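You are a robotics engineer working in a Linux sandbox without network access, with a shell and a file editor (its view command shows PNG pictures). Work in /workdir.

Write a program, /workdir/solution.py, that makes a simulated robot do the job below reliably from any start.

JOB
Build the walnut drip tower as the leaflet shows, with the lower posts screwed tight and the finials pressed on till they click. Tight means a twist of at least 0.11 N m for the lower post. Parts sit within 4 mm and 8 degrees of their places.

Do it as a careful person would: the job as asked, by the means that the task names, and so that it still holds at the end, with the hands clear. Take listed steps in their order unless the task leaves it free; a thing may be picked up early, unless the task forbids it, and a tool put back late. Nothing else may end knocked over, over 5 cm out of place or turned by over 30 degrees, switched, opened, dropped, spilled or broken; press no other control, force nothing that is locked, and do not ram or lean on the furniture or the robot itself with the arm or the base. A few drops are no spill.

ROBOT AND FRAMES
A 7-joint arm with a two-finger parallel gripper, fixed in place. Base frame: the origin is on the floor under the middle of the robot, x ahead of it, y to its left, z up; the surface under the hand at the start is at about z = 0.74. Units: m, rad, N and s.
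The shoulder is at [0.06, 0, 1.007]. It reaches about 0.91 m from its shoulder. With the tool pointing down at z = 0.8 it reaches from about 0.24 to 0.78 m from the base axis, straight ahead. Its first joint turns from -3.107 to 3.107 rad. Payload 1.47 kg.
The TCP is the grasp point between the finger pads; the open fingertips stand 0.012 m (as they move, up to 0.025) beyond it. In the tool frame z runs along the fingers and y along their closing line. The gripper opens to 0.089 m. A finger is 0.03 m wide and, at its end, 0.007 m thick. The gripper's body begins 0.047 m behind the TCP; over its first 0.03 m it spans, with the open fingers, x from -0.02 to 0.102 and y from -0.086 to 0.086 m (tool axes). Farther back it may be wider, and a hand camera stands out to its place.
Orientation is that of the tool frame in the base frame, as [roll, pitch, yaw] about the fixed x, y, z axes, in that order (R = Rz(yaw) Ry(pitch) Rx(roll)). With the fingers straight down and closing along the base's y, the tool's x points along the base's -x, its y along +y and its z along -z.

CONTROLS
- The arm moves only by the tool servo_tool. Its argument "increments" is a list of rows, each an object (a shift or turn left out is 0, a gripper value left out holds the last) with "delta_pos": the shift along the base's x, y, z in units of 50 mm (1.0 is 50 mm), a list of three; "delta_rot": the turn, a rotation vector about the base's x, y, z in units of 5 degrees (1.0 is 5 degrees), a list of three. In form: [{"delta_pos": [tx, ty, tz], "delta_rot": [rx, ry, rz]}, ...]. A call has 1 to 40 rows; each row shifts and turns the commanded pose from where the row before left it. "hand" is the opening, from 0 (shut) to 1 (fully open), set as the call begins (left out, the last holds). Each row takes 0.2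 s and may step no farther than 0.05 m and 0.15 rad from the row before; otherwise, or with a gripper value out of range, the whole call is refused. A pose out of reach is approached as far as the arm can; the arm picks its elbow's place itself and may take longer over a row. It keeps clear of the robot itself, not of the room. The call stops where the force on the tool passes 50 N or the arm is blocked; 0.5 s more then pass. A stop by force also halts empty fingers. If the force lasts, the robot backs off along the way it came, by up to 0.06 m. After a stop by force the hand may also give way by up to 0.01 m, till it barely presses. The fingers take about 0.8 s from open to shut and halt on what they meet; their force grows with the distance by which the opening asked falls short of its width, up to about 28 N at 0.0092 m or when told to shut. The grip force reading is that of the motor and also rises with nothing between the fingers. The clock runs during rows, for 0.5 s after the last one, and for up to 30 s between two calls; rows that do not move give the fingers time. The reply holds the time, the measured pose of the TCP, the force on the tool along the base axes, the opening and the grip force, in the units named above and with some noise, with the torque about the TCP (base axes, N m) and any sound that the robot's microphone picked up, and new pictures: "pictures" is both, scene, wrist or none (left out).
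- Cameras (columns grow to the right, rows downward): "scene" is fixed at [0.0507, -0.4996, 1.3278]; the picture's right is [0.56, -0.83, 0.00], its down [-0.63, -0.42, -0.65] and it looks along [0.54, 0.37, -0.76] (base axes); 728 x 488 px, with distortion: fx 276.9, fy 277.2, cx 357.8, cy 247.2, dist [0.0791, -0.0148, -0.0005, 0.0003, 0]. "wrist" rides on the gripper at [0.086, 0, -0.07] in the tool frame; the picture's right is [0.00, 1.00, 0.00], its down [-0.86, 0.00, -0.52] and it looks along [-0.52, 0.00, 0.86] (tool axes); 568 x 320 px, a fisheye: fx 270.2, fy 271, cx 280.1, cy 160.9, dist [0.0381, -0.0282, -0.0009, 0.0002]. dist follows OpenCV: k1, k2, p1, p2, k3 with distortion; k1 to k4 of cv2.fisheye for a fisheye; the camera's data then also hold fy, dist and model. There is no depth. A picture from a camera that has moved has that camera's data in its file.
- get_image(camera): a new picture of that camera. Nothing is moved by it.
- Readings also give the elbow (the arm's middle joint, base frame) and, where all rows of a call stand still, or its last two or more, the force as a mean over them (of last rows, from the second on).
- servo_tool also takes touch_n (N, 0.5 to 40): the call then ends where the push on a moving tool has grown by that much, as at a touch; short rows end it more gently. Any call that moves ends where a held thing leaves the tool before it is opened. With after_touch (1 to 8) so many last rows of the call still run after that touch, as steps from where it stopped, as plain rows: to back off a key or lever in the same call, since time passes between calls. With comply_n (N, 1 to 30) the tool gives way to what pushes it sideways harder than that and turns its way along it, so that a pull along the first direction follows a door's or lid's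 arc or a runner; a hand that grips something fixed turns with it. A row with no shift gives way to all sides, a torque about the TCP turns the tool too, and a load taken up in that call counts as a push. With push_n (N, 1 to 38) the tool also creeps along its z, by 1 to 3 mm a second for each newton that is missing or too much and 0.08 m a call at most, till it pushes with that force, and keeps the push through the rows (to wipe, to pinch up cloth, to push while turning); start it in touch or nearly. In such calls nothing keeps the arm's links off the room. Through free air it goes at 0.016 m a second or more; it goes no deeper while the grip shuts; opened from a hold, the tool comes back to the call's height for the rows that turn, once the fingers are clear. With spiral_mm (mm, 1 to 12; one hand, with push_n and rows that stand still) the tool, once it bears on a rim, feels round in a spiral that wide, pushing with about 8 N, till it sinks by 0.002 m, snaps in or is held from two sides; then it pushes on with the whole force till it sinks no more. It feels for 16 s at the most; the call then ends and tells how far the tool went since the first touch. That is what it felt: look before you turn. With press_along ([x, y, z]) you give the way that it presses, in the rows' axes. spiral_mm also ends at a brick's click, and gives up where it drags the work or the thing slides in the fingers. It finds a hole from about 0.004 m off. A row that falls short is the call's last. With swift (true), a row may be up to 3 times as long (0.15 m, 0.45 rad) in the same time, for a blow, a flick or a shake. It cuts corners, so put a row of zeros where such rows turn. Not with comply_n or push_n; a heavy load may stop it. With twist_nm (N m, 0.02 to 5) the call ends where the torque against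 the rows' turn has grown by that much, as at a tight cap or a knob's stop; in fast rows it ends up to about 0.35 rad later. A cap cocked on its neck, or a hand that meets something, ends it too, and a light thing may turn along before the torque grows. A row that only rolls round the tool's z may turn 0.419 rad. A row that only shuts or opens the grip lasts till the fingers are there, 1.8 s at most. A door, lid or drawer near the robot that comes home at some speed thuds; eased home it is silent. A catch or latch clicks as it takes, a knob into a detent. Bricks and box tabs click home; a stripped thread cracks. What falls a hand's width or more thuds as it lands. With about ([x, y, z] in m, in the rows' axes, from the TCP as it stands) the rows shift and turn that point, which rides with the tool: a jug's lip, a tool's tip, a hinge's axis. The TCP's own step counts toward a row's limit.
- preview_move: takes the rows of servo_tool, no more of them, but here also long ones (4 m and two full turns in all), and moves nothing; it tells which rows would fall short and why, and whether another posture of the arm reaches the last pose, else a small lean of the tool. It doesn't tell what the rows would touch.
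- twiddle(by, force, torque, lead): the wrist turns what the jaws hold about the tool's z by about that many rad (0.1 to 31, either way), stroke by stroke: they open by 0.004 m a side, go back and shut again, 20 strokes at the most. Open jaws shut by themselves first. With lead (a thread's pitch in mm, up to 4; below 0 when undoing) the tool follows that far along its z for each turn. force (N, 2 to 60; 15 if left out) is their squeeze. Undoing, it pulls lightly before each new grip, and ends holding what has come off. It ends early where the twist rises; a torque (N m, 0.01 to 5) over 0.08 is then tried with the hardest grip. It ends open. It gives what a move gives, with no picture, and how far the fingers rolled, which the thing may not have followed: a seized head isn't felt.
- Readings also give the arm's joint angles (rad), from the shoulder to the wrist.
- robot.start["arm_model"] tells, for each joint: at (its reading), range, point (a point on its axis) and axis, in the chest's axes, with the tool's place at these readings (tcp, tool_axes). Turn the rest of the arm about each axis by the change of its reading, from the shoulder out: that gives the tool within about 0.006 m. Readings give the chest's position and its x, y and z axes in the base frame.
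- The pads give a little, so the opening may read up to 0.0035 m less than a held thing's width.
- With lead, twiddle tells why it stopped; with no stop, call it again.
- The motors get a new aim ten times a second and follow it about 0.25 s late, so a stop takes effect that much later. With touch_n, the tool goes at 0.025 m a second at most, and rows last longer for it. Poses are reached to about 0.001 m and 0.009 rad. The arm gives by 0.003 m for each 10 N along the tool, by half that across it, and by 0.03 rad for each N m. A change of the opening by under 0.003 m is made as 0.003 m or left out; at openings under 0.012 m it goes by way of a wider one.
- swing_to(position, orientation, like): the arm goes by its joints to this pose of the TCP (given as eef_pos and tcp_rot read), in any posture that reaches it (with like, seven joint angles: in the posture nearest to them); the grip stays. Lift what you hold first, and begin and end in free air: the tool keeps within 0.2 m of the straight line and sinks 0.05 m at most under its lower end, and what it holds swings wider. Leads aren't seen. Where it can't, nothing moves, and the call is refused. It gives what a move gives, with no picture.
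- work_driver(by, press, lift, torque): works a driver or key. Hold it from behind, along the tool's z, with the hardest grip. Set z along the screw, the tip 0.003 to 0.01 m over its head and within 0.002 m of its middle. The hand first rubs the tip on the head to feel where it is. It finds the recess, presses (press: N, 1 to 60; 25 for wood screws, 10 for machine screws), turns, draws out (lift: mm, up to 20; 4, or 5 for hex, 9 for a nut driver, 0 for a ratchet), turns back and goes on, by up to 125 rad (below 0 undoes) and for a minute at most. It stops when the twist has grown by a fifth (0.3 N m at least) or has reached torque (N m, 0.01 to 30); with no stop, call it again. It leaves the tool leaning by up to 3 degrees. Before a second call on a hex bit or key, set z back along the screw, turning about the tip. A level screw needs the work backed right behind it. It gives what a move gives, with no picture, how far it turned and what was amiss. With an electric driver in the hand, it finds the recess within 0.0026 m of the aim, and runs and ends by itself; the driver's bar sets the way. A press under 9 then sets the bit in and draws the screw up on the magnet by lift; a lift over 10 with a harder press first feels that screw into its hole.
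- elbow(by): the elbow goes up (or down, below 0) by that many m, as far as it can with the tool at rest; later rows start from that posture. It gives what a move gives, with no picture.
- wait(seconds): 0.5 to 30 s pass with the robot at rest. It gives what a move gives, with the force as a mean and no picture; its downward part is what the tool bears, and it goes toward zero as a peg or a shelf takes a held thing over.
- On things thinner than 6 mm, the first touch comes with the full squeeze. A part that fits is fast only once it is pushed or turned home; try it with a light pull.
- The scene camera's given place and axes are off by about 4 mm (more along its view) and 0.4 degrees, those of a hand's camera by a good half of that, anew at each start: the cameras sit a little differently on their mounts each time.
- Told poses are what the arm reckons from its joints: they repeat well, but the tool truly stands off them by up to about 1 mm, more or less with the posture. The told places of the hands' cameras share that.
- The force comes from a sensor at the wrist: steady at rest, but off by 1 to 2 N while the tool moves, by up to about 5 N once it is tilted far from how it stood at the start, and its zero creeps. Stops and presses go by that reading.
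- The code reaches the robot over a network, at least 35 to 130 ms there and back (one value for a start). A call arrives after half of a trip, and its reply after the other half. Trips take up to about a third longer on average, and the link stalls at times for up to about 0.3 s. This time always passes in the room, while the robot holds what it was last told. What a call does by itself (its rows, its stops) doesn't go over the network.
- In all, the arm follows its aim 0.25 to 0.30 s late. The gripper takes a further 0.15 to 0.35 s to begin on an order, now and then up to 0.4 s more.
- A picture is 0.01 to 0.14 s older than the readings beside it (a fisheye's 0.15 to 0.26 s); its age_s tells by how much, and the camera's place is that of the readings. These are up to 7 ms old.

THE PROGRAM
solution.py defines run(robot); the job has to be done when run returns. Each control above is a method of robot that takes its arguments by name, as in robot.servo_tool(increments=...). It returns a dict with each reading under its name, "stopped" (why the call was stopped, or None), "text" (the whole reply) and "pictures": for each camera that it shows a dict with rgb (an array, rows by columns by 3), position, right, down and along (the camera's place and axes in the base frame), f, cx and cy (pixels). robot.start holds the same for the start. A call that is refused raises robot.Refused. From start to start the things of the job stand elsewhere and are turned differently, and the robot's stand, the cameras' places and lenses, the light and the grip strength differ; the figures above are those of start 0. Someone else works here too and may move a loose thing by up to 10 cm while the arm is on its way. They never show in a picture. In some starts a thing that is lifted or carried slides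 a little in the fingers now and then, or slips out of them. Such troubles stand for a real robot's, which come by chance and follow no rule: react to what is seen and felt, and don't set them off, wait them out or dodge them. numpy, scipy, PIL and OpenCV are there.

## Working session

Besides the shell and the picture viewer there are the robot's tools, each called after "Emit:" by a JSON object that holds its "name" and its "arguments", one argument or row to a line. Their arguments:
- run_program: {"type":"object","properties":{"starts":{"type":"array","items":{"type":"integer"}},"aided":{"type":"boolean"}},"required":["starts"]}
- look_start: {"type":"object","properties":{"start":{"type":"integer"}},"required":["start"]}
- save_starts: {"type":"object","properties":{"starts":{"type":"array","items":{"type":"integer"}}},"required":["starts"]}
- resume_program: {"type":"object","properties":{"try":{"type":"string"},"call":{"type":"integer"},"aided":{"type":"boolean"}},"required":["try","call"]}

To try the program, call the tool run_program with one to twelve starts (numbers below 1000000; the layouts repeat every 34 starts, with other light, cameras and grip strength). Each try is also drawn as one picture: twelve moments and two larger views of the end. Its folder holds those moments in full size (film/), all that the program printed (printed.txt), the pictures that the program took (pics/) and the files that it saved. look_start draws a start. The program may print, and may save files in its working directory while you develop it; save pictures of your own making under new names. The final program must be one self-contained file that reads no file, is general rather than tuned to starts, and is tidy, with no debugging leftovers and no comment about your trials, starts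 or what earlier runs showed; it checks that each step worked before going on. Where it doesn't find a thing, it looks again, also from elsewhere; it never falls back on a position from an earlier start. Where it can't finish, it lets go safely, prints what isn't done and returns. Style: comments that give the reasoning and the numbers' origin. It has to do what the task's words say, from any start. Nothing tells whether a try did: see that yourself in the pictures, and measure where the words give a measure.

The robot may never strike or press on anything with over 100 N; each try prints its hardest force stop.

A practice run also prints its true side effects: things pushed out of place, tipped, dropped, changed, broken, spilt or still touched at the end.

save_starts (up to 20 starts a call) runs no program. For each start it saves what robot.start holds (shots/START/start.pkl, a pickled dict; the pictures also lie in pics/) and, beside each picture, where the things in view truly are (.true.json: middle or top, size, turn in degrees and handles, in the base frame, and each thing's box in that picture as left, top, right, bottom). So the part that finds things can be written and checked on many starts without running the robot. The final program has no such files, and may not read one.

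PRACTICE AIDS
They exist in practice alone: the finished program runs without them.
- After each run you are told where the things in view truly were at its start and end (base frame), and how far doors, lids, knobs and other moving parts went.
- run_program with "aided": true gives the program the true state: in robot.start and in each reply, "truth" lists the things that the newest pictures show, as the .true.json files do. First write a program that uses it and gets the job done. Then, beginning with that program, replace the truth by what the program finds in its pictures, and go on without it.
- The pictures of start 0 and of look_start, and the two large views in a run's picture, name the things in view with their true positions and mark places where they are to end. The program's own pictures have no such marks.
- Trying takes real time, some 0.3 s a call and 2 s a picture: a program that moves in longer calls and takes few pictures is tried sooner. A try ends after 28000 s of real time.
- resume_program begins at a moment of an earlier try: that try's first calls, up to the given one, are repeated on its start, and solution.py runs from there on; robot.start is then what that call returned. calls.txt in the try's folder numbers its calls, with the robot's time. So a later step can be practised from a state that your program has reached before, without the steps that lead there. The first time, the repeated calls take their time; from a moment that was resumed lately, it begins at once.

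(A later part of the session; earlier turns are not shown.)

```bash
cd /workdir; cat src/10_geom.py src/20_shapes.py src/30_arm.py
```

```text
from collections import namedtuple
from itertools import product

import cv2
import numpy as np
from scipy import ndimage
from scipy.sparse.csgraph import dijkstra
from scipy.spatial.transform import Rotation

MM = 0.001
DEG = np.pi / 180
UP = np.array([0.0, 0.0, 1.0])


# ---------------------------------------------------------------- geometry

def unit(v):
    v = np.asarray(v, float)
    return v / (np.linalg.norm(v, axis=-1, keepdims=True) + 1e-12)


def cross(a, b):
    return np.array([a[1] * b[2] - a[2] * b[1], a[2] * b[0] - a[0] * b[2], a[0] * b[1] - a[1] * b[0]])


def turn(vector):
    """The rotation matrix of a rotation vector."""
    return Rotation.from_rotvec(np.asarray(vector, float)).as_matrix()


def turn_between(old, new):
    """The rotation vector that carries one orientation into another."""
    return Rotation.from_matrix(new @ old.T).as_rotvec()


def heading(angle):
    return np.array([np.cos(angle), np.sin(angle), 0.0])


def bearing(v):
    return np.arctan2(v[1], v[0])


def wrap(angle):
    return (angle + np.pi) % (2 * np.pi) - np.pi


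def angle_between(a, b):
    return np.arccos(np.clip(unit(a) @ unit(b), -1, 1))


class Pose:
    """A place and an orientation."""

    def __init__(self, p, R=None):
        self.p = np.array(p, float)
        self.R = np.eye(3) if R is None else np.array(R, float)

    def __matmul__(self, other):
        return Pose(self.p + self.R @ other.p, self.R @ other.R)

    def inverse(self):
        back = np.linalg.inv(self.R)    # unlike the transpose, this doesn't let rounding errors grow
        return Pose(-back @ self.p, back)

    def apply(self, points):
        return np.asarray(points, float) @ self.R.T + self.p

    def local(self, points):
        return (np.asarray(points, float) - self.p) @ self.R

    def shifted(self, shift):
        return Pose(self.p + shift, self.R)

    def raised(self, height):
        return self.shifted(UP * height)

    def nudged(self, six):
        """Shifted and turned about its own origin, along the outer axes."""
        return Pose(self.p + six[:3], turn(six[3:]) @ self.R)

    @property
    def axis(self):
        return self.R[:, 2]

    @property
    def tilt(self):
        return angle_between(self.axis, UP)

    @property
    def yaw(self):
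        return bearing(self.R[:, 0])


# ------------------------------------------------------------------ shapes
# Sizes are in mm, measured on the parts. A shape's origin is the middle of its
# foot when it stands as in the leaflet.

def circle(radius, height, x=0.0, spacing=4 * MM, start=0.0, end=2 * np.pi):
    """Points on a level circle or an arc of it, and their tangents."""
    count = int(round(np.clip(2 * np.pi * radius / spacing, 12, 0.18 / spacing) * (end - start) / (2 * np.pi)))
    a = start + (np.arange(count) + 0.5) * (end - start) / max(count, 1)
    c, s = np.cos(a), np.sin(a)
    return np.array([x + radius * c, radius * s, 0 * a + height]).T, np.array([-s, c, 0 * a]).T


def segment(start, end, spacing=4 * MM):
    """Points on a straight edge, and their tangents."""
    run = np.subtract(end, start)
    count = int(np.clip(round(np.linalg.norm(run) / spacing), 1, 30))
    return start + (np.arange(count)[:, None] + 0.5) / count * run, np.tile(unit(run), (count, 1))


def joined(edges):
    return tuple(np.vstack(column) for column in zip(*edges))


def inner_points(shape):
    """Points inside the material: from any side, they show the part's colour."""
    box = np.random.default_rng(0).uniform(-1, 1, (4000, 3)) * [shape.radius, shape.radius, shape.height / 2]
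    points = box + shape.middle
    return points[shape.distance(points) < -0.7 * MM][:150]


class Turned:
    """A part with an axis of revolution.

    outside and bore run upward as (radius, height); rims are the circles that
    show as edges in a picture.
    """
    round = True
    CELL = 0.5 * MM
    PAD = 20 * MM

    def __init__(self, name, outside, bore, rims, colour):
        self.name, self.colour = name, colour
        self.outside = np.array(outside) * MM
        self.rims = np.array(rims) * MM
        self.radius, self.height = self.outside.max(0)
        self.middle = UP * self.height / 2
        self.bound = np.hypot(self.radius, self.height / 2)
        self.edges = {spacing: joined([circle(*rim, 0, spacing) for rim in self.rims]) for spacing in (2 * MM, 4 * MM)}
        profile = np.vstack([[0, 0], self.outside, [0, self.height]])
        self.corners, self.runs = profile[:-1], np.diff(profile, axis=0)
        # Convex corners that are no rims show only where they make the silhouette.
        self.bulges = [k for k in range(1, len(self.runs)) if np.linalg.det(self.runs[k - 1:k + 1]) > 0
                       and abs(self.rims - self.corners[k]).max(1).min() > 1.2 * MM]
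        r = np.arange(0, self.radius + self.PAD, self.CELL)[:, None]
        z = np.arange(-self.PAD, self.height + self.PAD, self.CELL) + self.CELL / 2
        solid = r < np.interp(z, *self.outside.T[::-1], left=0, right=0)
        if bore:
            solid &= r >= np.interp(z, *np.array(bore).T[::-1] * MM, left=0, right=0)
        edt = ndimage.distance_transform_edt
        self.field = np.where(solid, 0.5 - edt(solid), edt(~solid) - 0.5) * self.CELL
        heights = np.union1d(self.outside[:, 1], np.arange(0, self.height, 12 * MM))
        rings = [(np.interp(h, *self.outside.T[::-1]), h) for h in heights]
        self.skin = joined([circle(*ring) for ring in rings + list(self.outside)])[0][::2]
        self.core = inner_points(self)

    def distance(self, points):
        """Signed distance of points (own frame) from the material."""
        r, z = np.hypot(points[..., 0], points[..., 1]), points[..., 2] + self.PAD
        i = np.minimum(r / self.CELL + 0.5, self.field.shape[0] - 1).astype(int)
        j = np.clip(z / self.CELL, 0, self.field.shape[1] - 1).astype(int)
        beyond = np.hypot(np.maximum(r - self.radius, 0),
                          np.maximum(abs(points[..., 2] - self.height / 2) - self.height / 2, 0))
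        return np.where(beyond > self.PAD, beyond, self.field[i, j])

    def contour(self, eye):
        """The rims, and the lines where the surface turns away from the eye."""
        spacing = (2 if np.linalg.norm(eye - self.middle) < 0.2 else 4) * MM
        (r, z), (dr, dz), toward = self.corners.T, self.runs.T, bearing(eye)
        facing = np.arccos(np.clip((r * dz + dr * (eye[2] - z)) / (np.hypot(*eye[:2]) * dz + 1e-12), -1, 1))
        edges = [self.edges[spacing]]
        for side in (-1, 1):
            for k in np.flatnonzero((dz > 2 * MM) & (abs(np.cos(facing)) < 0.95)):
                out = heading(toward + side * facing[k])
                start = out * r[k] + UP * z[k]
                edges.append(segment(start, start + out * dr[k] + UP * dz[k], spacing))
            edges += [circle(r[k], z[k], 0, spacing, *sorted(toward + side * facing[k - 1:k + 1])) for k in self.bulges]
        return joined(edges)

    def depth_below(self, axis):
        """How far the part reaches below its origin when its axis points this way."""
        return max(self.outside @ [np.hypot(*axis[:2]), -axis[2]])


class Board:
    """A flat, oblong part; rims are circles on it as (radius, height, x)."""
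    round = False

    def __init__(self, name, size, rims, colour, hole=0.0, inset=0.0):
        self.name, self.colour, self.hole = name, colour, hole * MM
        self.half = np.array(size) * MM / 2
        self.height = size[2] * MM
        self.radius = np.hypot(*self.half[:2])
        self.middle = UP * self.height / 2
        self.bound = np.linalg.norm(self.half)
        self.rims = np.array(rims).reshape(-1, 3) * MM
        x, y, z = *(self.half[:2] - inset * MM), self.height - inset * MM
        corners = np.array([(x, y, z), (-x, y, z), (-x, -y, z), (x, -y, z)])
        sides = [segment(a, b) for a, b in zip(corners, np.roll(corners, 1, 0))]
        self.edges = joined(sides + [circle(*rim) for rim in self.rims])
        top = joined(sides)[0][::2]
        self.skin = np.vstack([top, top * [1, 1, 0]])
        self.core = inner_points(self)

    def distance(self, points):
        q = abs(points - self.middle) - self.half
        box = np.linalg.norm(np.maximum(q, 0), axis=-1) + np.minimum(q.max(-1), 0)
        return np.maximum(box, self.hole - np.hypot(points[..., 0], points[..., 1]))

    def contour(self, eye):
        return self.edges

    def depth_below(self, axis):
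        return 0.0


class Tray(Board):
    """A shallow tray: a floor and a rim, which is taken twice as wide as it is."""
    FLOOR = 6 * MM
    RIM = 8 * MM

    def distance(self, points):
        inside = (self.half[:2] - self.RIM - abs(points[..., :2])).min(-1)
        return np.maximum(super().distance(points), np.minimum(inside, points[..., 2] - self.FLOOR))


POST_X = 72 * MM        # studs and shelf holes lie this far from the middle

BASE = Board("base", (190, 120, 18), [(44.7, 20.5, 0), (42.1, 20.5, 0)], "wood", inset=0.4)
SHELF = Board("shelf", (184, 58, 10), [(22, 10, 0), (5.5, 10, 72), (5.5, 10, -72)], "wood", hole=22)
LOWER_POST = Turned("lower post", [(9.9, 0), (9.9, 122), (4.9, 122), (4.9, 156), (3.5, 157.5)], [],
                    [(10, 121.8), (5, 155.8), (3.5, 157.7)], "wood brass")
UPPER_POST = Turned("upper post", [(9.8, 0), (9.9, 128), (4.9, 128), (4.9, 147), (3.5, 148.5)], [],
                    [(10, 128.2), (4.9, 129), (5, 147), (3.5, 148.7)], "dark brass")
CARAFE = Turned("carafe", [(38, 0), (38.5, 3), (40.2, 30), (40.5, 52), (24.6, 78), (24.6, 100.5)],
                [(36.5, 4), (38.5, 52), (22.6, 78), (22.6, 100.5)], [(38.5, 3), (24.3, 100.5), (22.5, 100.3)], "glass")
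COVER = Turned("carafe cover", [(20, 0), (20, 8), (27, 8), (27, 15)], [(8, 0), (8, 15)],
               [(27, 9), (27, 15), (8, 15)], "dark")
RING = Turned("seat ring", [(21.7, 0), (21.7, 8.5), (27, 8.5), (27, 16)], [(18.5, 0), (18.5, 16)],
              [(27, 9.3), (27, 15.8), (18.4, 15.7), (18.6, 1.2)], "white")
BREW_GLASS = Turned("brew glass", [(3, 0), (3, 10), (17.3, 12), (17.3, 19), (27.8, 25.5), (27.8, 94.5)],
                    [(15, 22), (25.6, 28), (25.6, 94.5)], [(27.3, 25.2), (28, 94.5), (25.6, 94.5)], "glass")
FILTER = Turned("stone filter", [(23.2, 0), (24, 4.5), (2.4, 4.5), (2.4, 45), (6, 45), (6, 57), (4.5, 58.5)], [],
                [(23.8, 4.4), (20.6, 6), (6, 57), (4.4, 58.5)], "white stone")
DISH = Turned("shower dish", [(24.5, 0), (24.5, 6), (29.3, 6), (29.3, 16.2)],
              [(23, 2), (23, 7), (28, 8), (28, 16.2)], [(29.3, 6.4), (29.3, 16.3)], "copper glint")
FINIAL = Turned("finial", [(10.1, 0), (10.4, 5), (10.4, 11.5), (10, 16), (6.5, 22)], [],
                [(10.3, 6), (6.6, 21.8)], "brass glint")
VALVE = Turned("drip valve", [(2.7, 0), (2.7, 8), (5, 8), (5, 27), (17.5, 27), (17.5, 40), (24, 40), (24, 48.2)],
               [(15.5, 30), (15.5, 48.2)], [(24, 48.2), (15.6, 47.2)], "brass glint")
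WATER_GLASS = Turned("water glass", [(12.8, 0), (12.8, 14), (28.4, 25.5), (29.5, 96)],
                     [(11.5, 16), (27, 27), (27.7, 96)], [(28.5, 26), (29.7, 96), (27.7, 96)], "glass")
LID = Turned("lid", [(27, 0), (27, 6.5), (30.5, 6.5), (30.7, 10.6), (9, 13.5), (9, 27.3)], [],
             [(30.7, 10.7), (8.9, 13.5), (9, 27.2)], "wood")
HOLDERS = [Turned("holder", [(radius, 0), (radius, height)], [(radius - 3.5, 0), (radius - 3.5, height)],
                  [(radius, 0), (radius, height), (radius - 3.5, height)], "holder")
           for radius, height in ((22.5, 22), (23, 39), (18, 10))]
BASE.hub = Turned("brass ring", [(42, 17), (42, 20.5)], [], BASE.rims[:, :2] / MM, "wood")
SHELF.hub = Turned("shelf hole", [(29, 6.5), (29, 10)], [(22, 6.5), (22, 10)], [(22, 10)], "wood")


class Thing:
    """A shape at a place in the room."""

    def __init__(self, shape, pose):
        self.shape, self.pose = shape, pose

    @property
    def middle(self):
        return self.pose.apply(self.shape.middle)

    def distance(self, points):
        return self.shape.distance(self.pose.local(points))


# ----------------------------------------------------------- hand and arm

TABLE = 0.74
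SHOULDER = np.array([0.06, 0.0, 1.007])
FULL_OPENING = 0.089
FLIP = np.diag([1.0, -1.0, -1.0])
# The hand camera in the tool frame; its columns are right, down and along.
LENS = Pose([0.086, 0, -0.07], [[0, -0.8556, -0.5176], [1, 0, 0], [0, -0.5176, 0.8556]])
LENS_TILT = 31.2 * DEG


def hand_pose(p, yaw, lean=0.0, roll=0.0):
    """The hand pointing down, its camera on the side yaw; a lean lifts the camera."""
    return Pose(p, Rotation.from_euler("ZYX", [yaw, -lean, roll]).as_matrix() @ FLIP)


def hand_angles(pose):
    yaw, pitch, roll = Rotation.from_matrix(pose.R @ FLIP).as_euler("ZYX")
    return yaw, -pitch, roll


def outward(p):
    return bearing(p - SHOULDER)


def tip_depth(width):
    """How far the fingertips stand beyond the TCP: they swing on 55 mm links."""
    return np.sqrt(0.055 ** 2 - (width / 2 - 0.009) ** 2) - 0.030


def hand_balls(width):
    """The hand as balls (x, y, z, radius) in the tool frame; the fingertips come first."""
    tip, pad = tip_depth(width), width / 2
    balls = [(x, side * (pad + y), tip - z, 0.0) for side in (-1, 1)
             for x in np.linspace(-0.015, 0.015, 5) for y in (0, 0.007) for z in (0, 0.007, 0.015)]
    for side in (-1, 1):
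        for x in (-0.01, 0, 0.01):
            balls += [(x, side * (pad + 0.006), tip - 0.025, 0.006), (x, side * (pad + 0.009), tip - 0.039, 0.009)]
        balls += [(0, side * (pad + 0.016), tip - 0.058, 0.016), (0, side * (pad + 0.028), tip - 0.08, 0.015)]
    balls += [(0, y, -0.07, 0.024) for y in (-0.032, -0.011, 0.011, 0.032)]
    balls += [(0, y, z, 0.036) for y in (-0.02, 0.02) for z in (-0.095, -0.13)]
    balls += [(0, 0, z, 0.044) for z in (-0.17, -0.21, -0.25)]
    balls += [(-0.043, 0, -0.088, 0.024), (-0.043, 0, -0.113, 0.024)]          # sensor box
    balls += [(0.05, 0, -0.115, 0.012), (0.07, 0, -0.10, 0.012), (0.093, 0, -0.081, 0.025)]  # camera
    return np.array(balls)


def arm_posture(pose):
    """Joint angles with the elbow up, the arm's spare reach, and balls along its links.

    Link lengths are those of robot.start["arm_model"]. The wrist lies 0.247 m
    behind the TCP and 0.076 m to the side, in the plane of forearm and tool.
    """
    upper, fore = np.hypot(0.0525, 0.293), np.hypot(0.0775, 0.3425)
    z = pose.axis
    forearm = heading(outward(pose.p))
    for _ in range(8):
        side = unit(forearm - (forearm @ z) * z)
        wrist = pose.p - 0.247 * z - 0.076 * side
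        v = wrist - SHOULDER
        out, span = heading(bearing(v)), np.linalg.norm(v)
        d = np.clip(span, 0.06, upper + fore)
        slope = np.arctan2(np.hypot(*v[:2]), v[2])
        first = slope - np.arccos(min(1, (upper ** 2 + d * d - fore ** 2) / (2 * upper * d)))
        second = slope + np.arccos(min(1, (fore ** 2 + d * d - upper ** 2) / (2 * fore * d))) + 0.2225
        before, forearm = forearm, out * np.sin(second) + UP * np.cos(second)
    normal, hinge = cross(UP, out), cross(side, z)
    q = np.array([bearing(v), first - 0.1773, 0, second - first + 0.1773,
                  np.arctan2(cross(normal, hinge) @ forearm, normal @ hinge), angle_between(forearm, z),
                  np.arctan2(cross(side, pose.R[:, 0]) @ z, side @ pose.R[:, 0])])
    # Keep off the joints' limits and the straight wrist, where the arm has to whirl.
    usable = (q[3] < 3.08 and abs(q[4]) < 1.9 and 0.3 < q[5] < 2.9 and abs(q[6]) < 2.9
              and angle_between(before, forearm) < 0.05)
    elbow = SHOULDER + upper * (out * np.sin(first) + UP * np.cos(first))
    links = np.vstack([np.linspace(SHOULDER, elbow, 5), np.linspace(elbow, wrist, 7)])
    return q, (upper + fore - span if usable else -1.0), np.c_[links, np.full(12, 0.07)]


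def in_reach(pose, spare=0.006):
    return arm_posture(pose)[1] >= spare


def to_polar(pose):
    """Bearing, distance and height from the shoulder's axis, and the hand's angles to that bearing."""
    yaw, lean, roll = hand_angles(pose)
    v = pose.p - SHOULDER
    return np.array([bearing(v), np.hypot(*v[:2]), pose.p[2], wrap(yaw - bearing(v)), lean, roll])


def from_polar(c):
    p = SHOULDER * [1, 1, 0] + heading(c[0]) * c[1] + UP * c[2]
    return hand_pose(p, c[0] + c[3], c[4], c[5])


def polar_span(a, b):
    """The length of the way between two polar poses, and the hand's turn on it."""
    d = b - a
    return (np.linalg.norm([d[0] * max(a[1], b[1]), d[1], d[2]]),
            np.linalg.norm([d[0] + d[3], d[4], d[5]]) + abs(d[5]) / 2)


def arc(start, end, step, swing=0.14):
    """Poses from start to end that go round the shoulder and never wind the wrist past its stop."""
    a, b = to_polar(start), to_polar(end)
    count = int(np.ceil(max(*np.divide(polar_span(a, b), (step, swing)), 1e-6)))
    return [from_polar(a + (b - a) * k / count) for k in range(1, count + 1)]


def backed(hand, distance):
    return hand.shifted(-hand.axis * distance)


def detours(end):
    """Places by which to leave or reach a pose: higher, nearer the robot, with the hand as it is or straight."""
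    c = to_polar(end)
    heights = [c[2] + 0.025, c[2] + 0.06] + [z for z in (0.94, 1.01, 1.08, 1.15, 1.22, 1.3) if z > c[2] + 0.08]
    radii = [c[1]] + [r for r in (c[1] - 0.04, 0.55, 0.45, 0.32) if r < c[1] - 0.03]
    attitudes = [c[3:]] + [[0, lean, 0] for lean in (0, 0.5) if np.linalg.norm(c[3:] - [0, lean, 0]) > 0.45]
    return ([backed(end, 0.04), backed(end, 0.08)]
            + [from_polar([c[0], r, z, *angles]) for z, r, angles in product(heights, radii, attitudes)])


def line(start, end, step):
    shift, swing = end.p - start.p, turn_between(start.R, end.R)
    count = int(np.ceil(max(np.linalg.norm(shift) / step, np.linalg.norm(swing) / 0.14, 1e-6)))
    return [start.nudged(np.r_[shift, swing] * k / count) for k in range(1, count + 1)]


class Trouble(Exception):
    """A step did not go as it should."""


class Room:
    """What the arm has to keep clear of."""

    def __init__(self):
        self.fixtures, self.loose, self.tower = [], [], []

    @property
    def things(self):
        return self.fixtures + self.loose + self.tower

    def gaps(self, poses, balls, ignore=()):
        """For each pose, how near the arm and the hand's balls come to anything, up to 5 cm; -1 out of reach."""
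        postures = [arm_posture(pose) for pose in poses]
        placed = np.array([np.vstack([np.c_[pose.apply(balls[:, :3]), balls[:, 3]], posture[2]])
                           for pose, posture in zip(poses, postures)])
        centres, radii = placed[..., :3], placed[..., 3]
        gaps = np.minimum(0.05, centres[..., 2] - radii - TABLE)
        low, high = centres.min((0, 1)) - 0.12, centres.max((0, 1)) + 0.12
        for thing in self.things:
            middle, bound = thing.middle, thing.shape.bound
            if thing not in ignore and (low < middle + bound).all() and (high > middle - bound).all():
                near = ((centres - middle) ** 2).sum(-1) < (bound + radii + 0.05) ** 2
                gaps[near] = np.minimum(gaps[near], thing.distance(centres[near]) - radii[near])
        return np.where([posture[1] > 0.001 for posture in postures], gaps.min(1), -1.0)

    def gap(self, poses, balls, ignore=()):
        return self.gaps(poses, balls, ignore).min()

    def route(self, start, goal, balls, ignore=()):
        """The legs of a short, free way, or None. Legs are checked only once the shortest way leads over them."""
        ends = np.array([start.p, goal.p])
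        tight = np.maximum(self.gaps([start, goal], balls, ignore), -0.004)

        def toll(poses):
            """A way may be as tight as its ends are there; farther on it needs 8 mm, and should have 3 cm."""
            gaps = self.gaps(poses, balls, ignore)
            away = np.linalg.norm(np.array([pose.p for pose in poses])[:, None] - ends, axis=2)
            needed = np.minimum(0.008, (np.minimum(0.7 * tight, tight - MM) + 0.15 * away).min(1))
            wanted = np.minimum(0.03, (tight + 0.3 * away).min(1))
            return np.inf if (gaps < needed).any() else 25 * max(0, (wanted - gaps).max())

        if toll(arc(start, goal, 0.012, 0.07)) == 0:
            return [(start, goal)]
        stops = [start, goal] + [pose for end in (start, goal) for pose in detours(end) if toll([pose]) < 0.4]
        polar = [to_polar(stop) for stop in stops]
        costs = np.array([[np.dot(polar_span(a, b), (1, 0.08)) + 0.02 for a in polar] for b in polar])
        checked = set()
        while len(checked) < 2500:
            lengths, before = dijkstra(costs, indices=0, return_predecessors=True)
            if np.isinf(lengths[1]):
                break
            way = [1]
            while way[0]:
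                way.insert(0, before[way[0]])
            legs = [leg for leg in zip(way, way[1:]) if leg not in checked]
            if not legs:
                return [(stops[a], stops[b]) for a, b in zip(way, way[1:])]
            for a, b in legs:
                checked |= {(a, b), (b, a)}
                # Most legs that fail do so grossly, which a coarse look shows sooner.
                extra = toll(arc(stops[a], stops[b], 0.06, 0.4))
                costs[a, b] = costs[b, a] = costs[a, b] + (extra if np.isinf(extra) else toll(arc(stops[a], stops[b], 0.012, 0.07)))
        return None


class Arm:
    """The robot's controls, in terms of poses.

    Rows move the commanded pose, and the joints settle up to 0.6 mm off it, now
    to this side, now to that. So aim, the estimate of that pose, follows the
    readings only slowly; going by each reading would double the scatter.
    """

    def __init__(self, robot):
        self.robot, self.heard = robot, ""
        self.read(robot.start)

    def read(self, reply, aim=None):
        self.reply = reply
        self.pose = Pose(reply["eef_pos"], Rotation.from_euler("xyz", reply["tcp_rot"]).as_matrix())
        self.width = reply["gripper_width"]
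        self.force = np.array(reply.get("mean force", reply["wrist_force"]))
        self.stopped = reply["stopped"]
        self.heard += "".join(row for row in reply["text"].splitlines() if row.startswith("heard"))
        self.aim = self.pose
        if aim and not self.stopped:
            miss = np.r_[self.pose.p - aim.p, turn_between(aim.R, self.pose.R)]
            if np.linalg.norm(miss[:3]) < 2.5 * MM and np.linalg.norm(miss[3:]) < 0.02:
                self.aim = aim.nudged(0.3 * miss)

    def follow(self, poses, rest=0, width=None, look=False, **options):
        """Go through poses, one row each, then rest for some rows. True if nothing stopped the arm."""
        poses = list(poses)
        poses += [poses[-1] if poses else self.aim] * rest
        if width is not None:
            options["hand"] = float(np.clip(width / FULL_OPENING, 0, 1))
        while poses:
            part, poses = poses[:40], poses[40:]
            rows = [{} if new is old else {"delta_pos": ((new.p - old.p) / 0.05).tolist(),
                                           "delta_rot": (turn_between(old.R, new.R) / (5 * DEG)).tolist()}
                    for old, new in zip([self.aim] + part, part)]
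            if look and not poses:
                options["pictures"] = "wrist"
            self.read(self.robot.servo_tool(increments=rows, **options), part[-1])
            if self.stopped:
                return False
            if poses:
                poses[:1] = line(self.aim, poses[0], 0.048)
        return True

    def straight(self, goal, step=0.02, **options):
        return self.follow(line(self.aim, goal, step), **options)

    def shift(self, by, step=0.02, **options):
        return self.straight(self.aim.shifted(by), step, **options)

    def grip(self, width, **options):
        self.follow([], rest=1, width=width, **options)

    def unwind(self, pose):
        """Go to a pose by the joints, into the posture with which the ways are planned."""
        orientation = Rotation.from_matrix(pose.R).as_euler("xyz")
        self.read(self.robot.swing_to(position=pose.p.tolist(), orientation=orientation.tolist(),
                                      like=arm_posture(pose)[0].tolist()))

    def lift_elbow(self):
        """Long moves let the elbow drift sideways, and the ways are planned with it on top."""
        if np.linalg.norm(self.reply["elbow"] - arm_posture(self.pose)[2][4, :3]) > 0.06:
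            self.read(self.robot.elbow(by=0.15))
```

```bash
cd /workdir; cat src/40_sight.py src/50_find.py 
```

```text
# ---------------------------------------------------------------- pictures

class Camera:
    """What all hand pictures of a run share: the mount's error and the colour balance."""

    def __init__(self):
        self.fix = np.zeros(6)
        self.gain = np.ones(3, np.float32)


class View:
    """A picture of the hand camera."""
    ZOOM = 2            # the edge field has this many cells to a pixel

    def __init__(self, camera, picture, hand, width):
        self.camera, self.picture, self.hand, self.width = camera, picture, hand, width
        self.told = Pose(picture["position"], np.column_stack([picture[k] for k in ("right", "down", "along")]))
        self.rgb = picture["rgb"].astype(np.float32)
        # The square root evens out the grain and gives dark parts their due.
        self.tone = 16 * np.sqrt(self.rgb + 8)
        self.clear, self.fields = self.clear_pixels(), {}
        self.grain = np.median(abs(self.tensor())[self.clear > 0])

    def lens(self, fix=None):
        fix = self.camera.fix if fix is None else fix
        return self.told @ Pose(fix[:3], turn(fix[3:]))

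    def project(self, points, lens=None):
        x, y, z = np.moveaxis((lens or self.lens()).local(points), -1, 0)
        picture, r = self.picture, np.hypot(x, y) + 1e-12
        t = np.minimum(np.arctan2(r, z), 1.4)
        scale = t * np.polyval([*picture["dist"][::-1], 1], t * t) / r
        return np.stack([picture["cx"] + picture["f"] * scale * x, picture["cy"] + picture["fy"] * scale * y], -1)

    def clear_pixels(self):
        """The pixels that show the room: inside the image circle and not on a finger."""
        rows, columns = self.rgb.shape[:2]
        clear = np.zeros((rows, columns), np.uint8)
        cv2.circle(clear, (int(self.picture["cx"]), int(self.picture["cy"])), int(1.04 * self.picture["f"]), 1, -1)
        for block in finger_blocks(self.width):
            outline = cv2.convexHull(self.project(self.hand.apply(block)).astype(np.int32))
            cv2.fillConvexPoly(clear, outline, 0)
        return cv2.erode(clear, np.ones((5, 5), np.uint8), borderValue=0)

    def at(self, image, uv, how=cv2.INTER_LINEAR):
        uv = uv.astype(np.float32)
        if uv.ndim == 2:
            return cv2.remap(image, uv[None], None, how)[0]
        return cv2.remap(image, uv, None, how)

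    def shows(self, uv):
        return self.at(self.clear, uv, cv2.INTER_NEAREST) > 0

    def colours(self, uv):
        return self.at(self.rgb, uv) * self.camera.gain

    def tensor(self):
        """The squared gradient as a complex number, so with twice its direction."""
        smooth = cv2.GaussianBlur(self.tone, None, 0.6)
        return ((cv2.Scharr(smooth, -1, 1, 0) + 1j * cv2.Scharr(smooth, -1, 0, 1)) ** 2).mean(-1) / 32 ** 2

    def field(self, tint):
        """For finding a part of this colour: the edges, and where the colour shows.

        An edge's strength saturates, so that weak ones count too; glass makes
        none but weak ones. The doubled direction makes light-to-dark and
        dark-to-light alike, and lets grain and cloth average out.
        """
        if tint not in self.fields:
            edges = self.tensor()
            square = abs(edges)
            edges *= self.clear / (square + 3 * self.grain)
            if tint == "glass":
                edges *= faintness(np.sqrt(ndimage.maximum_filter(square, 3)))
            mask = self.clear * tinted(self.rgb * self.camera.gain, tint)
            self.fields[tint] = (ndimage.zoom(edges.astype(np.complex64), self.ZOOM, order=1, mode="nearest", grid_mode=True),
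                                 np.kron(mask, np.ones((self.ZOOM,) * 2, np.uint8)))
        return self.fields[tint]


def faintness(slope):
    """1 for an edge that glass could make, falling to 0 for stronger ones."""
    return 1 / (1 + (slope / 13) ** 4)


def finger_blocks(width):
    """The fingers and their links as convex sets of corners in the tool frame, for masking pictures."""
    tip, pad = tip_depth(width), width / 2
    sections = [(0.015, pad, pad + 0.007, tip), (0.015, pad, pad + 0.013, tip - 0.03),
                (0.016, pad, pad + 0.024, tip - 0.04), (0.018, 0, 0.055, -0.065), (0.03, 0, 0.06, -0.09)]
    return [np.array([(x, side * y, z) for half, inner, outer, z in pair for x in (-half, 0, half)
                      for y in np.linspace(inner, outer, 3)])
            for side in (-1, 1) for pair in zip(sections, sections[1:])]


# Colours, with the table balanced to TABLE_GREEN, as bounds on
# brightness, log(red / green) and log(green / blue).
TABLE_GREEN = np.float32([100, 125, 100])
TINTS = {"table": [(45, -0.32, 0.14), (200, -0.16, 0.32)],
         "tray": [(30, -0.26, -0.12), (190, -0.08, 0.09)],
         "wood": [(20, 0.10, 0.18), (170, 0.40, 0.60)],
         "white": [(125, -0.14, 0.0), (500, 0.06, 0.28)],
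         "dark": [(0, -0.30, -0.10), (92, 0.08, 0.30)],
         "holder": [(0, -0.45, -0.35), (125, -0.05, 0.12)],
         "glass": [(60, -0.22, 0.06), (500, 0.0, 0.20)],
         "stone": [(60, -0.10, 0.08), (500, 0.08, 0.34)],
         "glint": [(215, -0.25, 0.10), (500, 0.30, 1.00)],
         "any": [(0, -9, -9), (999, 9, 9)],
         "copper": [(30, 0.08, 0.22), (500, 1.20, 1.20)],
         "brass": [(25, -0.10, 0.42), (500, 0.30, 3.00)]}


def tinted(colours, tint):
    """Which colours have the tint, or one of several that it names."""
    logs = np.log(colours + 1)
    marks = np.stack([colours.mean(-1), logs[..., 0] - logs[..., 1], logs[..., 1] - logs[..., 2]], -1)
    return np.any([((marks >= TINTS[name][0]) & (marks <= TINTS[name][1])).all(-1) for name in tint.split()], 0)


def tint_of(thing):
    """Standing glass takes any colour from behind it; lying, it shows as a pale veil."""
    return "any" if thing.shape.colour == "glass" and thing.pose.tilt < 0.3 else thing.shape.colour


def hidden(points, eye, blockers):
    """Which points lie behind one of the opaque blockers, seen from the eye."""
    rays, behind = unit(eye - points), np.zeros(len(points), bool)
    for thing in blockers:
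        if thing.shape.colour in ("glass", None):
            continue
        bound, offset = thing.shape.bound, thing.middle - points
        along = (offset * rays).sum(1)
        near = np.flatnonzero((along > -bound) & ((offset ** 2).sum(1) - along ** 2 < bound ** 2) & ~behind)
        if len(near):
            steps = np.maximum(along[near] - bound, 1.5 * MM)[:, None] + np.arange(0, 2 * bound, 2.5 * MM)
            inside = thing.distance(points[near, None] + steps[..., None] * rays[near, None])
            behind[near] = inside.min(1) < -0.6 * MM
    return behind


def outline(things, view, others=()):
    """The points of the things' edges that a picture should show, and their tangents."""
    eye, edges = view.lens().p, []
    for thing in things:
        points, tangents = thing.shape.contour(thing.pose.local(eye))
        edges.append((thing.pose.apply(points), tangents @ thing.pose.R.T))
    points, tangents = joined(edges)
    keep = view.shows(view.project(points))
    keep[keep] = ~hidden(points[keep], eye, [*things, *others])
    return points[keep], tangents[keep]


def find_edges(view, points, tangents, reach, glass):
    """The picture's edges within reach (pixels) across an outline: places, normals, weights, offsets."""
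    uv = view.project(points)
    along = unit(view.project(points + 1e-4 * tangents) - uv)
    normal = along[:, ::-1] * [1, -1]
    steps = np.arange(-reach - 2, reach + 2.01, 0.25)
    across = uv[:, None] + steps[:, None] * normal[:, None]
    strips = [view.at(view.tone, across + side * along[:, None], cv2.INTER_CUBIC) for side in (-1, 0, 1)]
    slope = np.linalg.norm(ndimage.gaussian_filter1d(sum(strips) / 3, 2.2, axis=1, order=1), axis=2) * 4
    askew = np.linalg.norm(ndimage.gaussian_filter1d(strips[2] - strips[0], 2.2, axis=1), axis=2) / 2
    peak = (slope >= np.roll(slope, 1, 1)) & (slope > np.roll(slope, -1, 1)) & (abs(steps) <= reach)
    strength = peak * view.shows(across) * slope ** 2 / (slope ** 2 + 4 * askew ** 2 + 4 * view.grain)
    if glass:
        strength *= 0.3 + 0.7 * faintness(slope)
    best = np.clip((strength * np.exp(-(steps / reach) ** 2)).argmax(1), 1, len(steps) - 2)
    rows = np.arange(len(uv))
    a, b, c = (slope[rows, best + k] for k in (-1, 0, 1))
    offset = steps[best] + 0.25 * np.clip(0.5 * (a - c) / np.minimum(a - 2 * b + c, -1e-6), -1, 1)
    return uv + offset[:, None] * normal, normal, strength[rows, best], offset


def fit(things, views, spread, others=(), reaches=(4, 3, 2, 1.5, 1.2), mount=None, pivot=None):
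    """Move the things as one so that their outlines meet the pictures' edges.

    spread holds how far they may be off: three shifts and three turns in the frame
    of pivot, or else about the first one's middle. With mount, a like spread for
    the camera, its error is found as well. Returns the moved things, and the
    share of their outlines that then lies on edges.
    """
    camera, pivot = views[0].camera, pivot or Pose(things[0].middle)
    glass = tint_of(things[0]) == "glass"
    sigma = np.r_[spread, np.zeros(6) if mount is None else mount]
    free, x, told = np.flatnonzero(sigma), np.zeros(12), camera.fix

    def motion(x):
        return pivot @ Pose(x[:3], turn(x[3:6])) @ pivot.inverse()

    def sightings(reach):
        moved = [Thing(thing.shape, motion(x) @ thing.pose) for thing in things]
        seen = []
        for view in views:
            points, tangents = outline(moved, view, others)
            if len(points):
                seen.append((view, motion(x).local(points), *find_edges(view, points, tangents, reach, glass)))
        return moved, seen

    def misses(x):
        move = motion(x)
        return np.concatenate([((view.project(move.apply(points), view.lens(told + x[6:])) - uv) * normal).sum(1)
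                               for view, points, uv, normal, _, _ in seen])

    for reach in reaches:
        _, seen = sightings(reach)
        if not seen:
            return things, 0.0
        strength = np.concatenate([s[4] for s in seen])
        miss = misses(x)
        slopes = np.column_stack([(misses(x + np.eye(12)[k] * sigma[k] * 0.01) - miss) / 0.01 for k in free])
        step = np.zeros(len(free))
        for _ in range(4):
            # Neighbouring points err alike, so each counts as if it were a whole pixel unsure.
            weight = strength / (1 + ((miss + slopes @ step) / (0.35 * reach)) ** 2)
            step = -np.linalg.solve(slopes.T @ (weight[:, None] * slopes) + np.eye(len(free)),
                                    slopes.T @ (weight * miss) + x[free] / sigma[free])
        x[free] += step * sigma[free]
        camera.fix = told + x[6:]
    moved, seen = sightings(1.2)
    hits = [strength * np.exp(-offset ** 2) for *_, strength, offset in seen]
    return moved, sum(h.sum() for h in hits) / (sum(map(len, hits)) + 10)


def best_views(views, point, count):
    """The pictures that show a point largest and most squarely."""
    def merit(view):
        around = point + 0.025 * np.array([(0, 0, 0), (1, 0, 0), (-1, 0, 0), (0, 1, 0), (0, -1, 0)])
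        line_of_sight = view.told.p - point
        return view.shows(view.project(around)).mean() * line_of_sight[2] / (line_of_sight @ line_of_sight)
    merits = np.array([merit(view) for view in views])
    return [views[k] for k in np.argsort(-merits)[:count] if merits[k] > max(0.3 * merits.max(), 0)]


def match(thing, views, offsets):
    """How well a thing's outline and colour fit the pictures, for each of some small offsets."""
    def look_up(image, points):
        uv = view.project(points + MM * np.eye(4, 3, -1)[:, None])
        moved = uv[0] + np.tensordot(offsets / MM, uv[1:] - uv[0], 1)
        cells = ((moved + 0.5) * view.ZOOM).astype(np.int32)
        return image.take(cells[..., 1] * image.shape[1] + cells[..., 0], mode="clip")

    edge_sum, colour_sum, count = np.zeros(len(offsets)), 0, 10
    for view in views:
        points, tangents = outline([thing], view)
        if len(points):
            edges, mask = view.field(tint_of(thing))
            facing = -(unit(view.project(points + 1e-4 * tangents) - view.project(points)) @ [1, -1j]) ** 2
            edge_sum += (look_up(edges, points) @ facing.astype(np.complex64)).real
            colour_sum += look_up(mask, thing.pose.apply(thing.shape.core[:50])).mean(1) * len(points)
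            count += len(points)
    return edge_sum / count * (0.3 + 0.7 * (colour_sum / count) ** 2)


# ------------------------------------------------------------ finding parts

class Chart:
    """The table from above: for each cell and colour, the share of the pictures that show it there."""
    CELL = 3 * MM
    CORNER = np.array([-0.25, -0.9, TABLE + 0.008])

    def __init__(self, views):
        x, y = np.mgrid[0:1.25:self.CELL, 0:1.8:self.CELL]
        self.points = self.CORNER + np.stack([x, y, 0 * x], -1)
        seen, votes = np.zeros(x.shape), {tint: np.zeros(x.shape) for tint in TINTS}
        for view in views:
            uv = view.project(self.points)
            weight = view.shows(uv) * unit(view.told.p - self.points)[..., 2] ** 2
            seen += weight
            colours = view.colours(uv)
            for tint in TINTS:
                votes[tint] += weight * tinted(colours, tint)
        self.seen = seen > 0.1
        self.share = {tint: votes[tint] / (seen + 1e-6) * self.seen for tint in TINTS}

    def disc(self, diameter):
        return cv2.getStructuringElement(cv2.MORPH_ELLIPSE, (int(diameter / self.CELL) | 1,) * 2)

    def patches(self, mask, least_width):
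        """The outlines of a mask's patches, largest first."""
        mask = cv2.morphologyEx(mask.astype(np.uint8), cv2.MORPH_OPEN, self.disc(least_width))
        outlines = cv2.findContours(mask, cv2.RETR_EXTERNAL, cv2.CHAIN_APPROX_SIMPLE)[0]
        return sorted(outlines, key=cv2.contourArea, reverse=True)

    def table_top(self):
        """The cells of the table: the rectangle round the green patches."""
        green = [patch for patch in self.patches(self.share["table"] > 0.6, 0.04)
                 if cv2.contourArea(patch) * self.CELL ** 2 > 0.008]
        top = np.zeros(self.seen.shape, np.uint8)
        if green:
            cv2.fillConvexPoly(top, cv2.boxPoints(cv2.minAreaRect(np.vstack(green))).astype(np.int32), 1)
        return top > 0

    def box(self, patch, height, kind=Board):
        """The box round a patch, standing on the table."""
        (y, x), (width, length), angle = cv2.minAreaRect(patch)
        shape = kind("furniture", np.array([length * self.CELL, width * self.CELL, height]) / MM, [], None)
        middle = [*self.CORNER[:2] + self.CELL * np.array([x, y]), TABLE]
        return Thing(shape, Pose(middle, turn(-UP * angle * DEG)))

    def trays(self):
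        patches = self.patches((self.share["tray"] > 0.4) & self.table_top(), 0.009)
        return [self.box(patch, 0.012, Tray) for patch in patches
                if cv2.contourArea(cv2.convexHull(patch)) * self.CELL ** 2 > 0.06]

    def clutter(self, known):
        """Boxes round whatever else takes up a hand's width of the table."""
        other = self.table_top() & self.seen & (self.share["table"] < 0.1)
        for thing in known:
            other[other] = thing.distance(self.points[other]) > 0.012
        return [self.box(patch, 0.10) for patch in self.patches(other, 0.09)]

    def spots(self, tint, area):
        """Places, one tile apart, near which a part of this colour may be."""
        if tint != "glass":
            area = area & (sum(self.share[name] for name in tint.split()) > 0.35)
        step = int(TILE / self.CELL)
        near = cv2.dilate((area & self.seen).astype(np.uint8), np.ones((step + 4, step + 4), np.uint8))
        return self.points[::step, ::step][near[::step, ::step] > 0]


TILE = 0.045
OFFSETS = np.array([(x, y, 0) for x in np.arange(-0.024, 0.025, 0.002) for y in np.arange(-0.024, 0.025, 0.002)])


def resting(shape, tilt, yaw, spot):
    """The shape with its middle over a spot and its lowest point on it."""
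    R = turn(UP * yaw) @ turn([0, tilt, 0])
    return Thing(shape, Pose(spot - R @ shape.middle * [1, 1, 0] + UP * shape.depth_below(R[:, 2]), R))


def gleam_share(thing, views, others):
    """How much of a glass's mouth shows as a line that is brighter than both its sides."""
    points, tangents = circle(thing.shape.outside[-1, 0] - 1 * MM, thing.shape.height)
    points, tangents, hits, count = thing.pose.apply(points), tangents @ thing.pose.R.T, 0, 10
    for view in views:
        uv = view.project(points)
        along = unit(view.project(points + 1e-4 * tangents) - uv)
        line, *sides = (sum(view.at(view.tone, uv + k * along + side * along[:, ::-1] * [1, -1]).mean(-1)
                            for k in (-1.5, 0, 1.5)) / 3 for side in (0, -2.5, 2.5))
        shown = view.shows(uv) & ~hidden(points, view.told.p, others)
        hits, count = hits + (shown & (line > np.maximum(*sides) + 0.5)).sum(), count + shown.sum()
    return hits / count


def colour_share(thing, views, others=()):
    """How much of the thing shows in its own colour."""
    points, hits, count = thing.pose.apply(thing.shape.core), 0, 1
    for view in views:
        uv = view.project(points)
        shown = view.shows(uv) & ~hidden(points, view.told.p, others)
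        hits, count = hits + (tinted(view.colours(uv), thing.shape.colour) & shown).sum(), count + shown.sum()
    return hits / count


def settle(thing, views, others=(), shift=0.004, lean=0.03):
    """Fit a thing that is roughly placed, and rate the result by its edges and its colour."""
    near = best_views(views, thing.middle, 4)
    if not near:
        return thing, 0.0
    (thing,), support = fit([thing], near, [shift] * 3 + [lean, lean, max(lean, 0.03)], others)
    if tint_of(thing) == "any":
        return thing, support * min(1.0, gleam_share(thing, near, others) / 0.55)
    return thing, support * min(1.0, colour_share(thing, near, others) / 0.9) ** 2


def search(shape, views, spots, tilts, others=(), keep=6):
    """The best fits of a shape that rests near one of the spots at one of the tilts, as (rating, thing)."""
    guesses = []
    for spot in spots:
        near = best_views(views, spot + UP * min(shape.radius, shape.height / 2), 3)
        for tilt in tilts:
            if not shape.round:
                # A board's round middle is found first, then the way it is turned.
                score = match(Thing(shape.hub, Pose(spot)), near, OFFSETS)
                if score.max() > 0.08:
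                    turned = [resting(shape, 0, yaw, spot + OFFSETS[score.argmax()])
                              for yaw in np.arange(0, np.pi, 3 * DEG)]
                    guesses += [(match(thing, near, OFFSETS[:1] * 0)[0], thing) for thing in turned]
                continue
            for yaw in np.arange(0, 2 * np.pi, 15 * DEG) if np.sin(tilt) > 0.01 else [0]:
                thing = resting(shape, tilt, yaw, spot)
                score = match(thing, near, OFFSETS)
                guesses.append((score.max(), Thing(shape, thing.pose.shifted(OFFSETS[score.argmax()]))))
    found, tried = [], []
    for _, thing in sorted(guesses, key=lambda guess: -guess[0]):
        if len(found) < keep and not any(np.linalg.norm(thing.middle - old.middle) < 0.012
                                         and angle_between(thing.pose.axis, old.pose.axis) < 0.4 for old in tried):
            tried.append(thing)
            found.append(settle(thing, views, others, lean=0.03 if np.sin(thing.pose.tilt) < 0.01 else 0.15)[::-1])
    return sorted(found, key=lambda pair: -pair[0])


def measure_hold(view, held):
    """How a part sits in the fingers: as expected, or else slid and swung between the pads.

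    Poses are in the tool frame. Returns the pose, whether the part has slid, and how well it fits.
    """
    hand, shape = view.hand, held.shape
    pinch = hand @ Pose([0, 0, tip_depth(view.width) - 0.005])
    expected = Thing(shape, hand @ held.pose)
    (kept,), support = fit([expected], [view], [0.0007, 0.0006, 0.0005, 0.005, 0.008, 0.005], pivot=pinch)
    across = hand.R[:, 1]
    down = unit(across * across[2] - UP)
    steps = np.arange(-4, 4.1, 0.5) * MM
    offsets = np.array([down * d + cross(down, across) * s for d in steps for s in steps[3:-3]])
    guesses = []
    for slide, swing in product((0, 0.008, 0.016, 0.024), np.arange(-24, 25, 2) * DEG):
        pose = (pinch.nudged(np.r_[down * slide, across * swing]) @ pinch.inverse()) @ expected.pose
        # Of poses that look alike, the one that asks for the least sideways creep and swing is the likeliest.
        score = match(Thing(shape, pose), [view], offsets) * (1 - 30 * abs(offsets @ cross(down, across)) - 0.25 * abs(swing))
        guesses.append((score.max(), Thing(shape, pose.shifted(offsets[score.argmax()]))))
    fits = [fit([guess], [view], [0.001, 0.0006, 0.002, 0.005, 0.03, 0.005], pivot=pinch)
            for _, guess in sorted(guesses, key=lambda guess: -guess[0])[:4]]
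    (moved,), better = max(fits, key=lambda result: result[1])
    # One picture hardly tells a shift along its line of sight, so sideways creep needs clear proof.
    motion = moved.pose @ expected.pose.inverse()
    creep = abs((motion.apply(pinch.p) - pinch.p) @ cross(down, across))
    ends = np.array([0 * UP, shape.height * UP])
    slid = (better > support + 0.01 + 30 * creep
            and np.linalg.norm(moved.pose.apply(ends) - kept.pose.apply(ends), axis=1).max() > 1.5 * MM)
    return hand.inverse() @ (moved if slid else kept).pose, slid, max(support, better)
```

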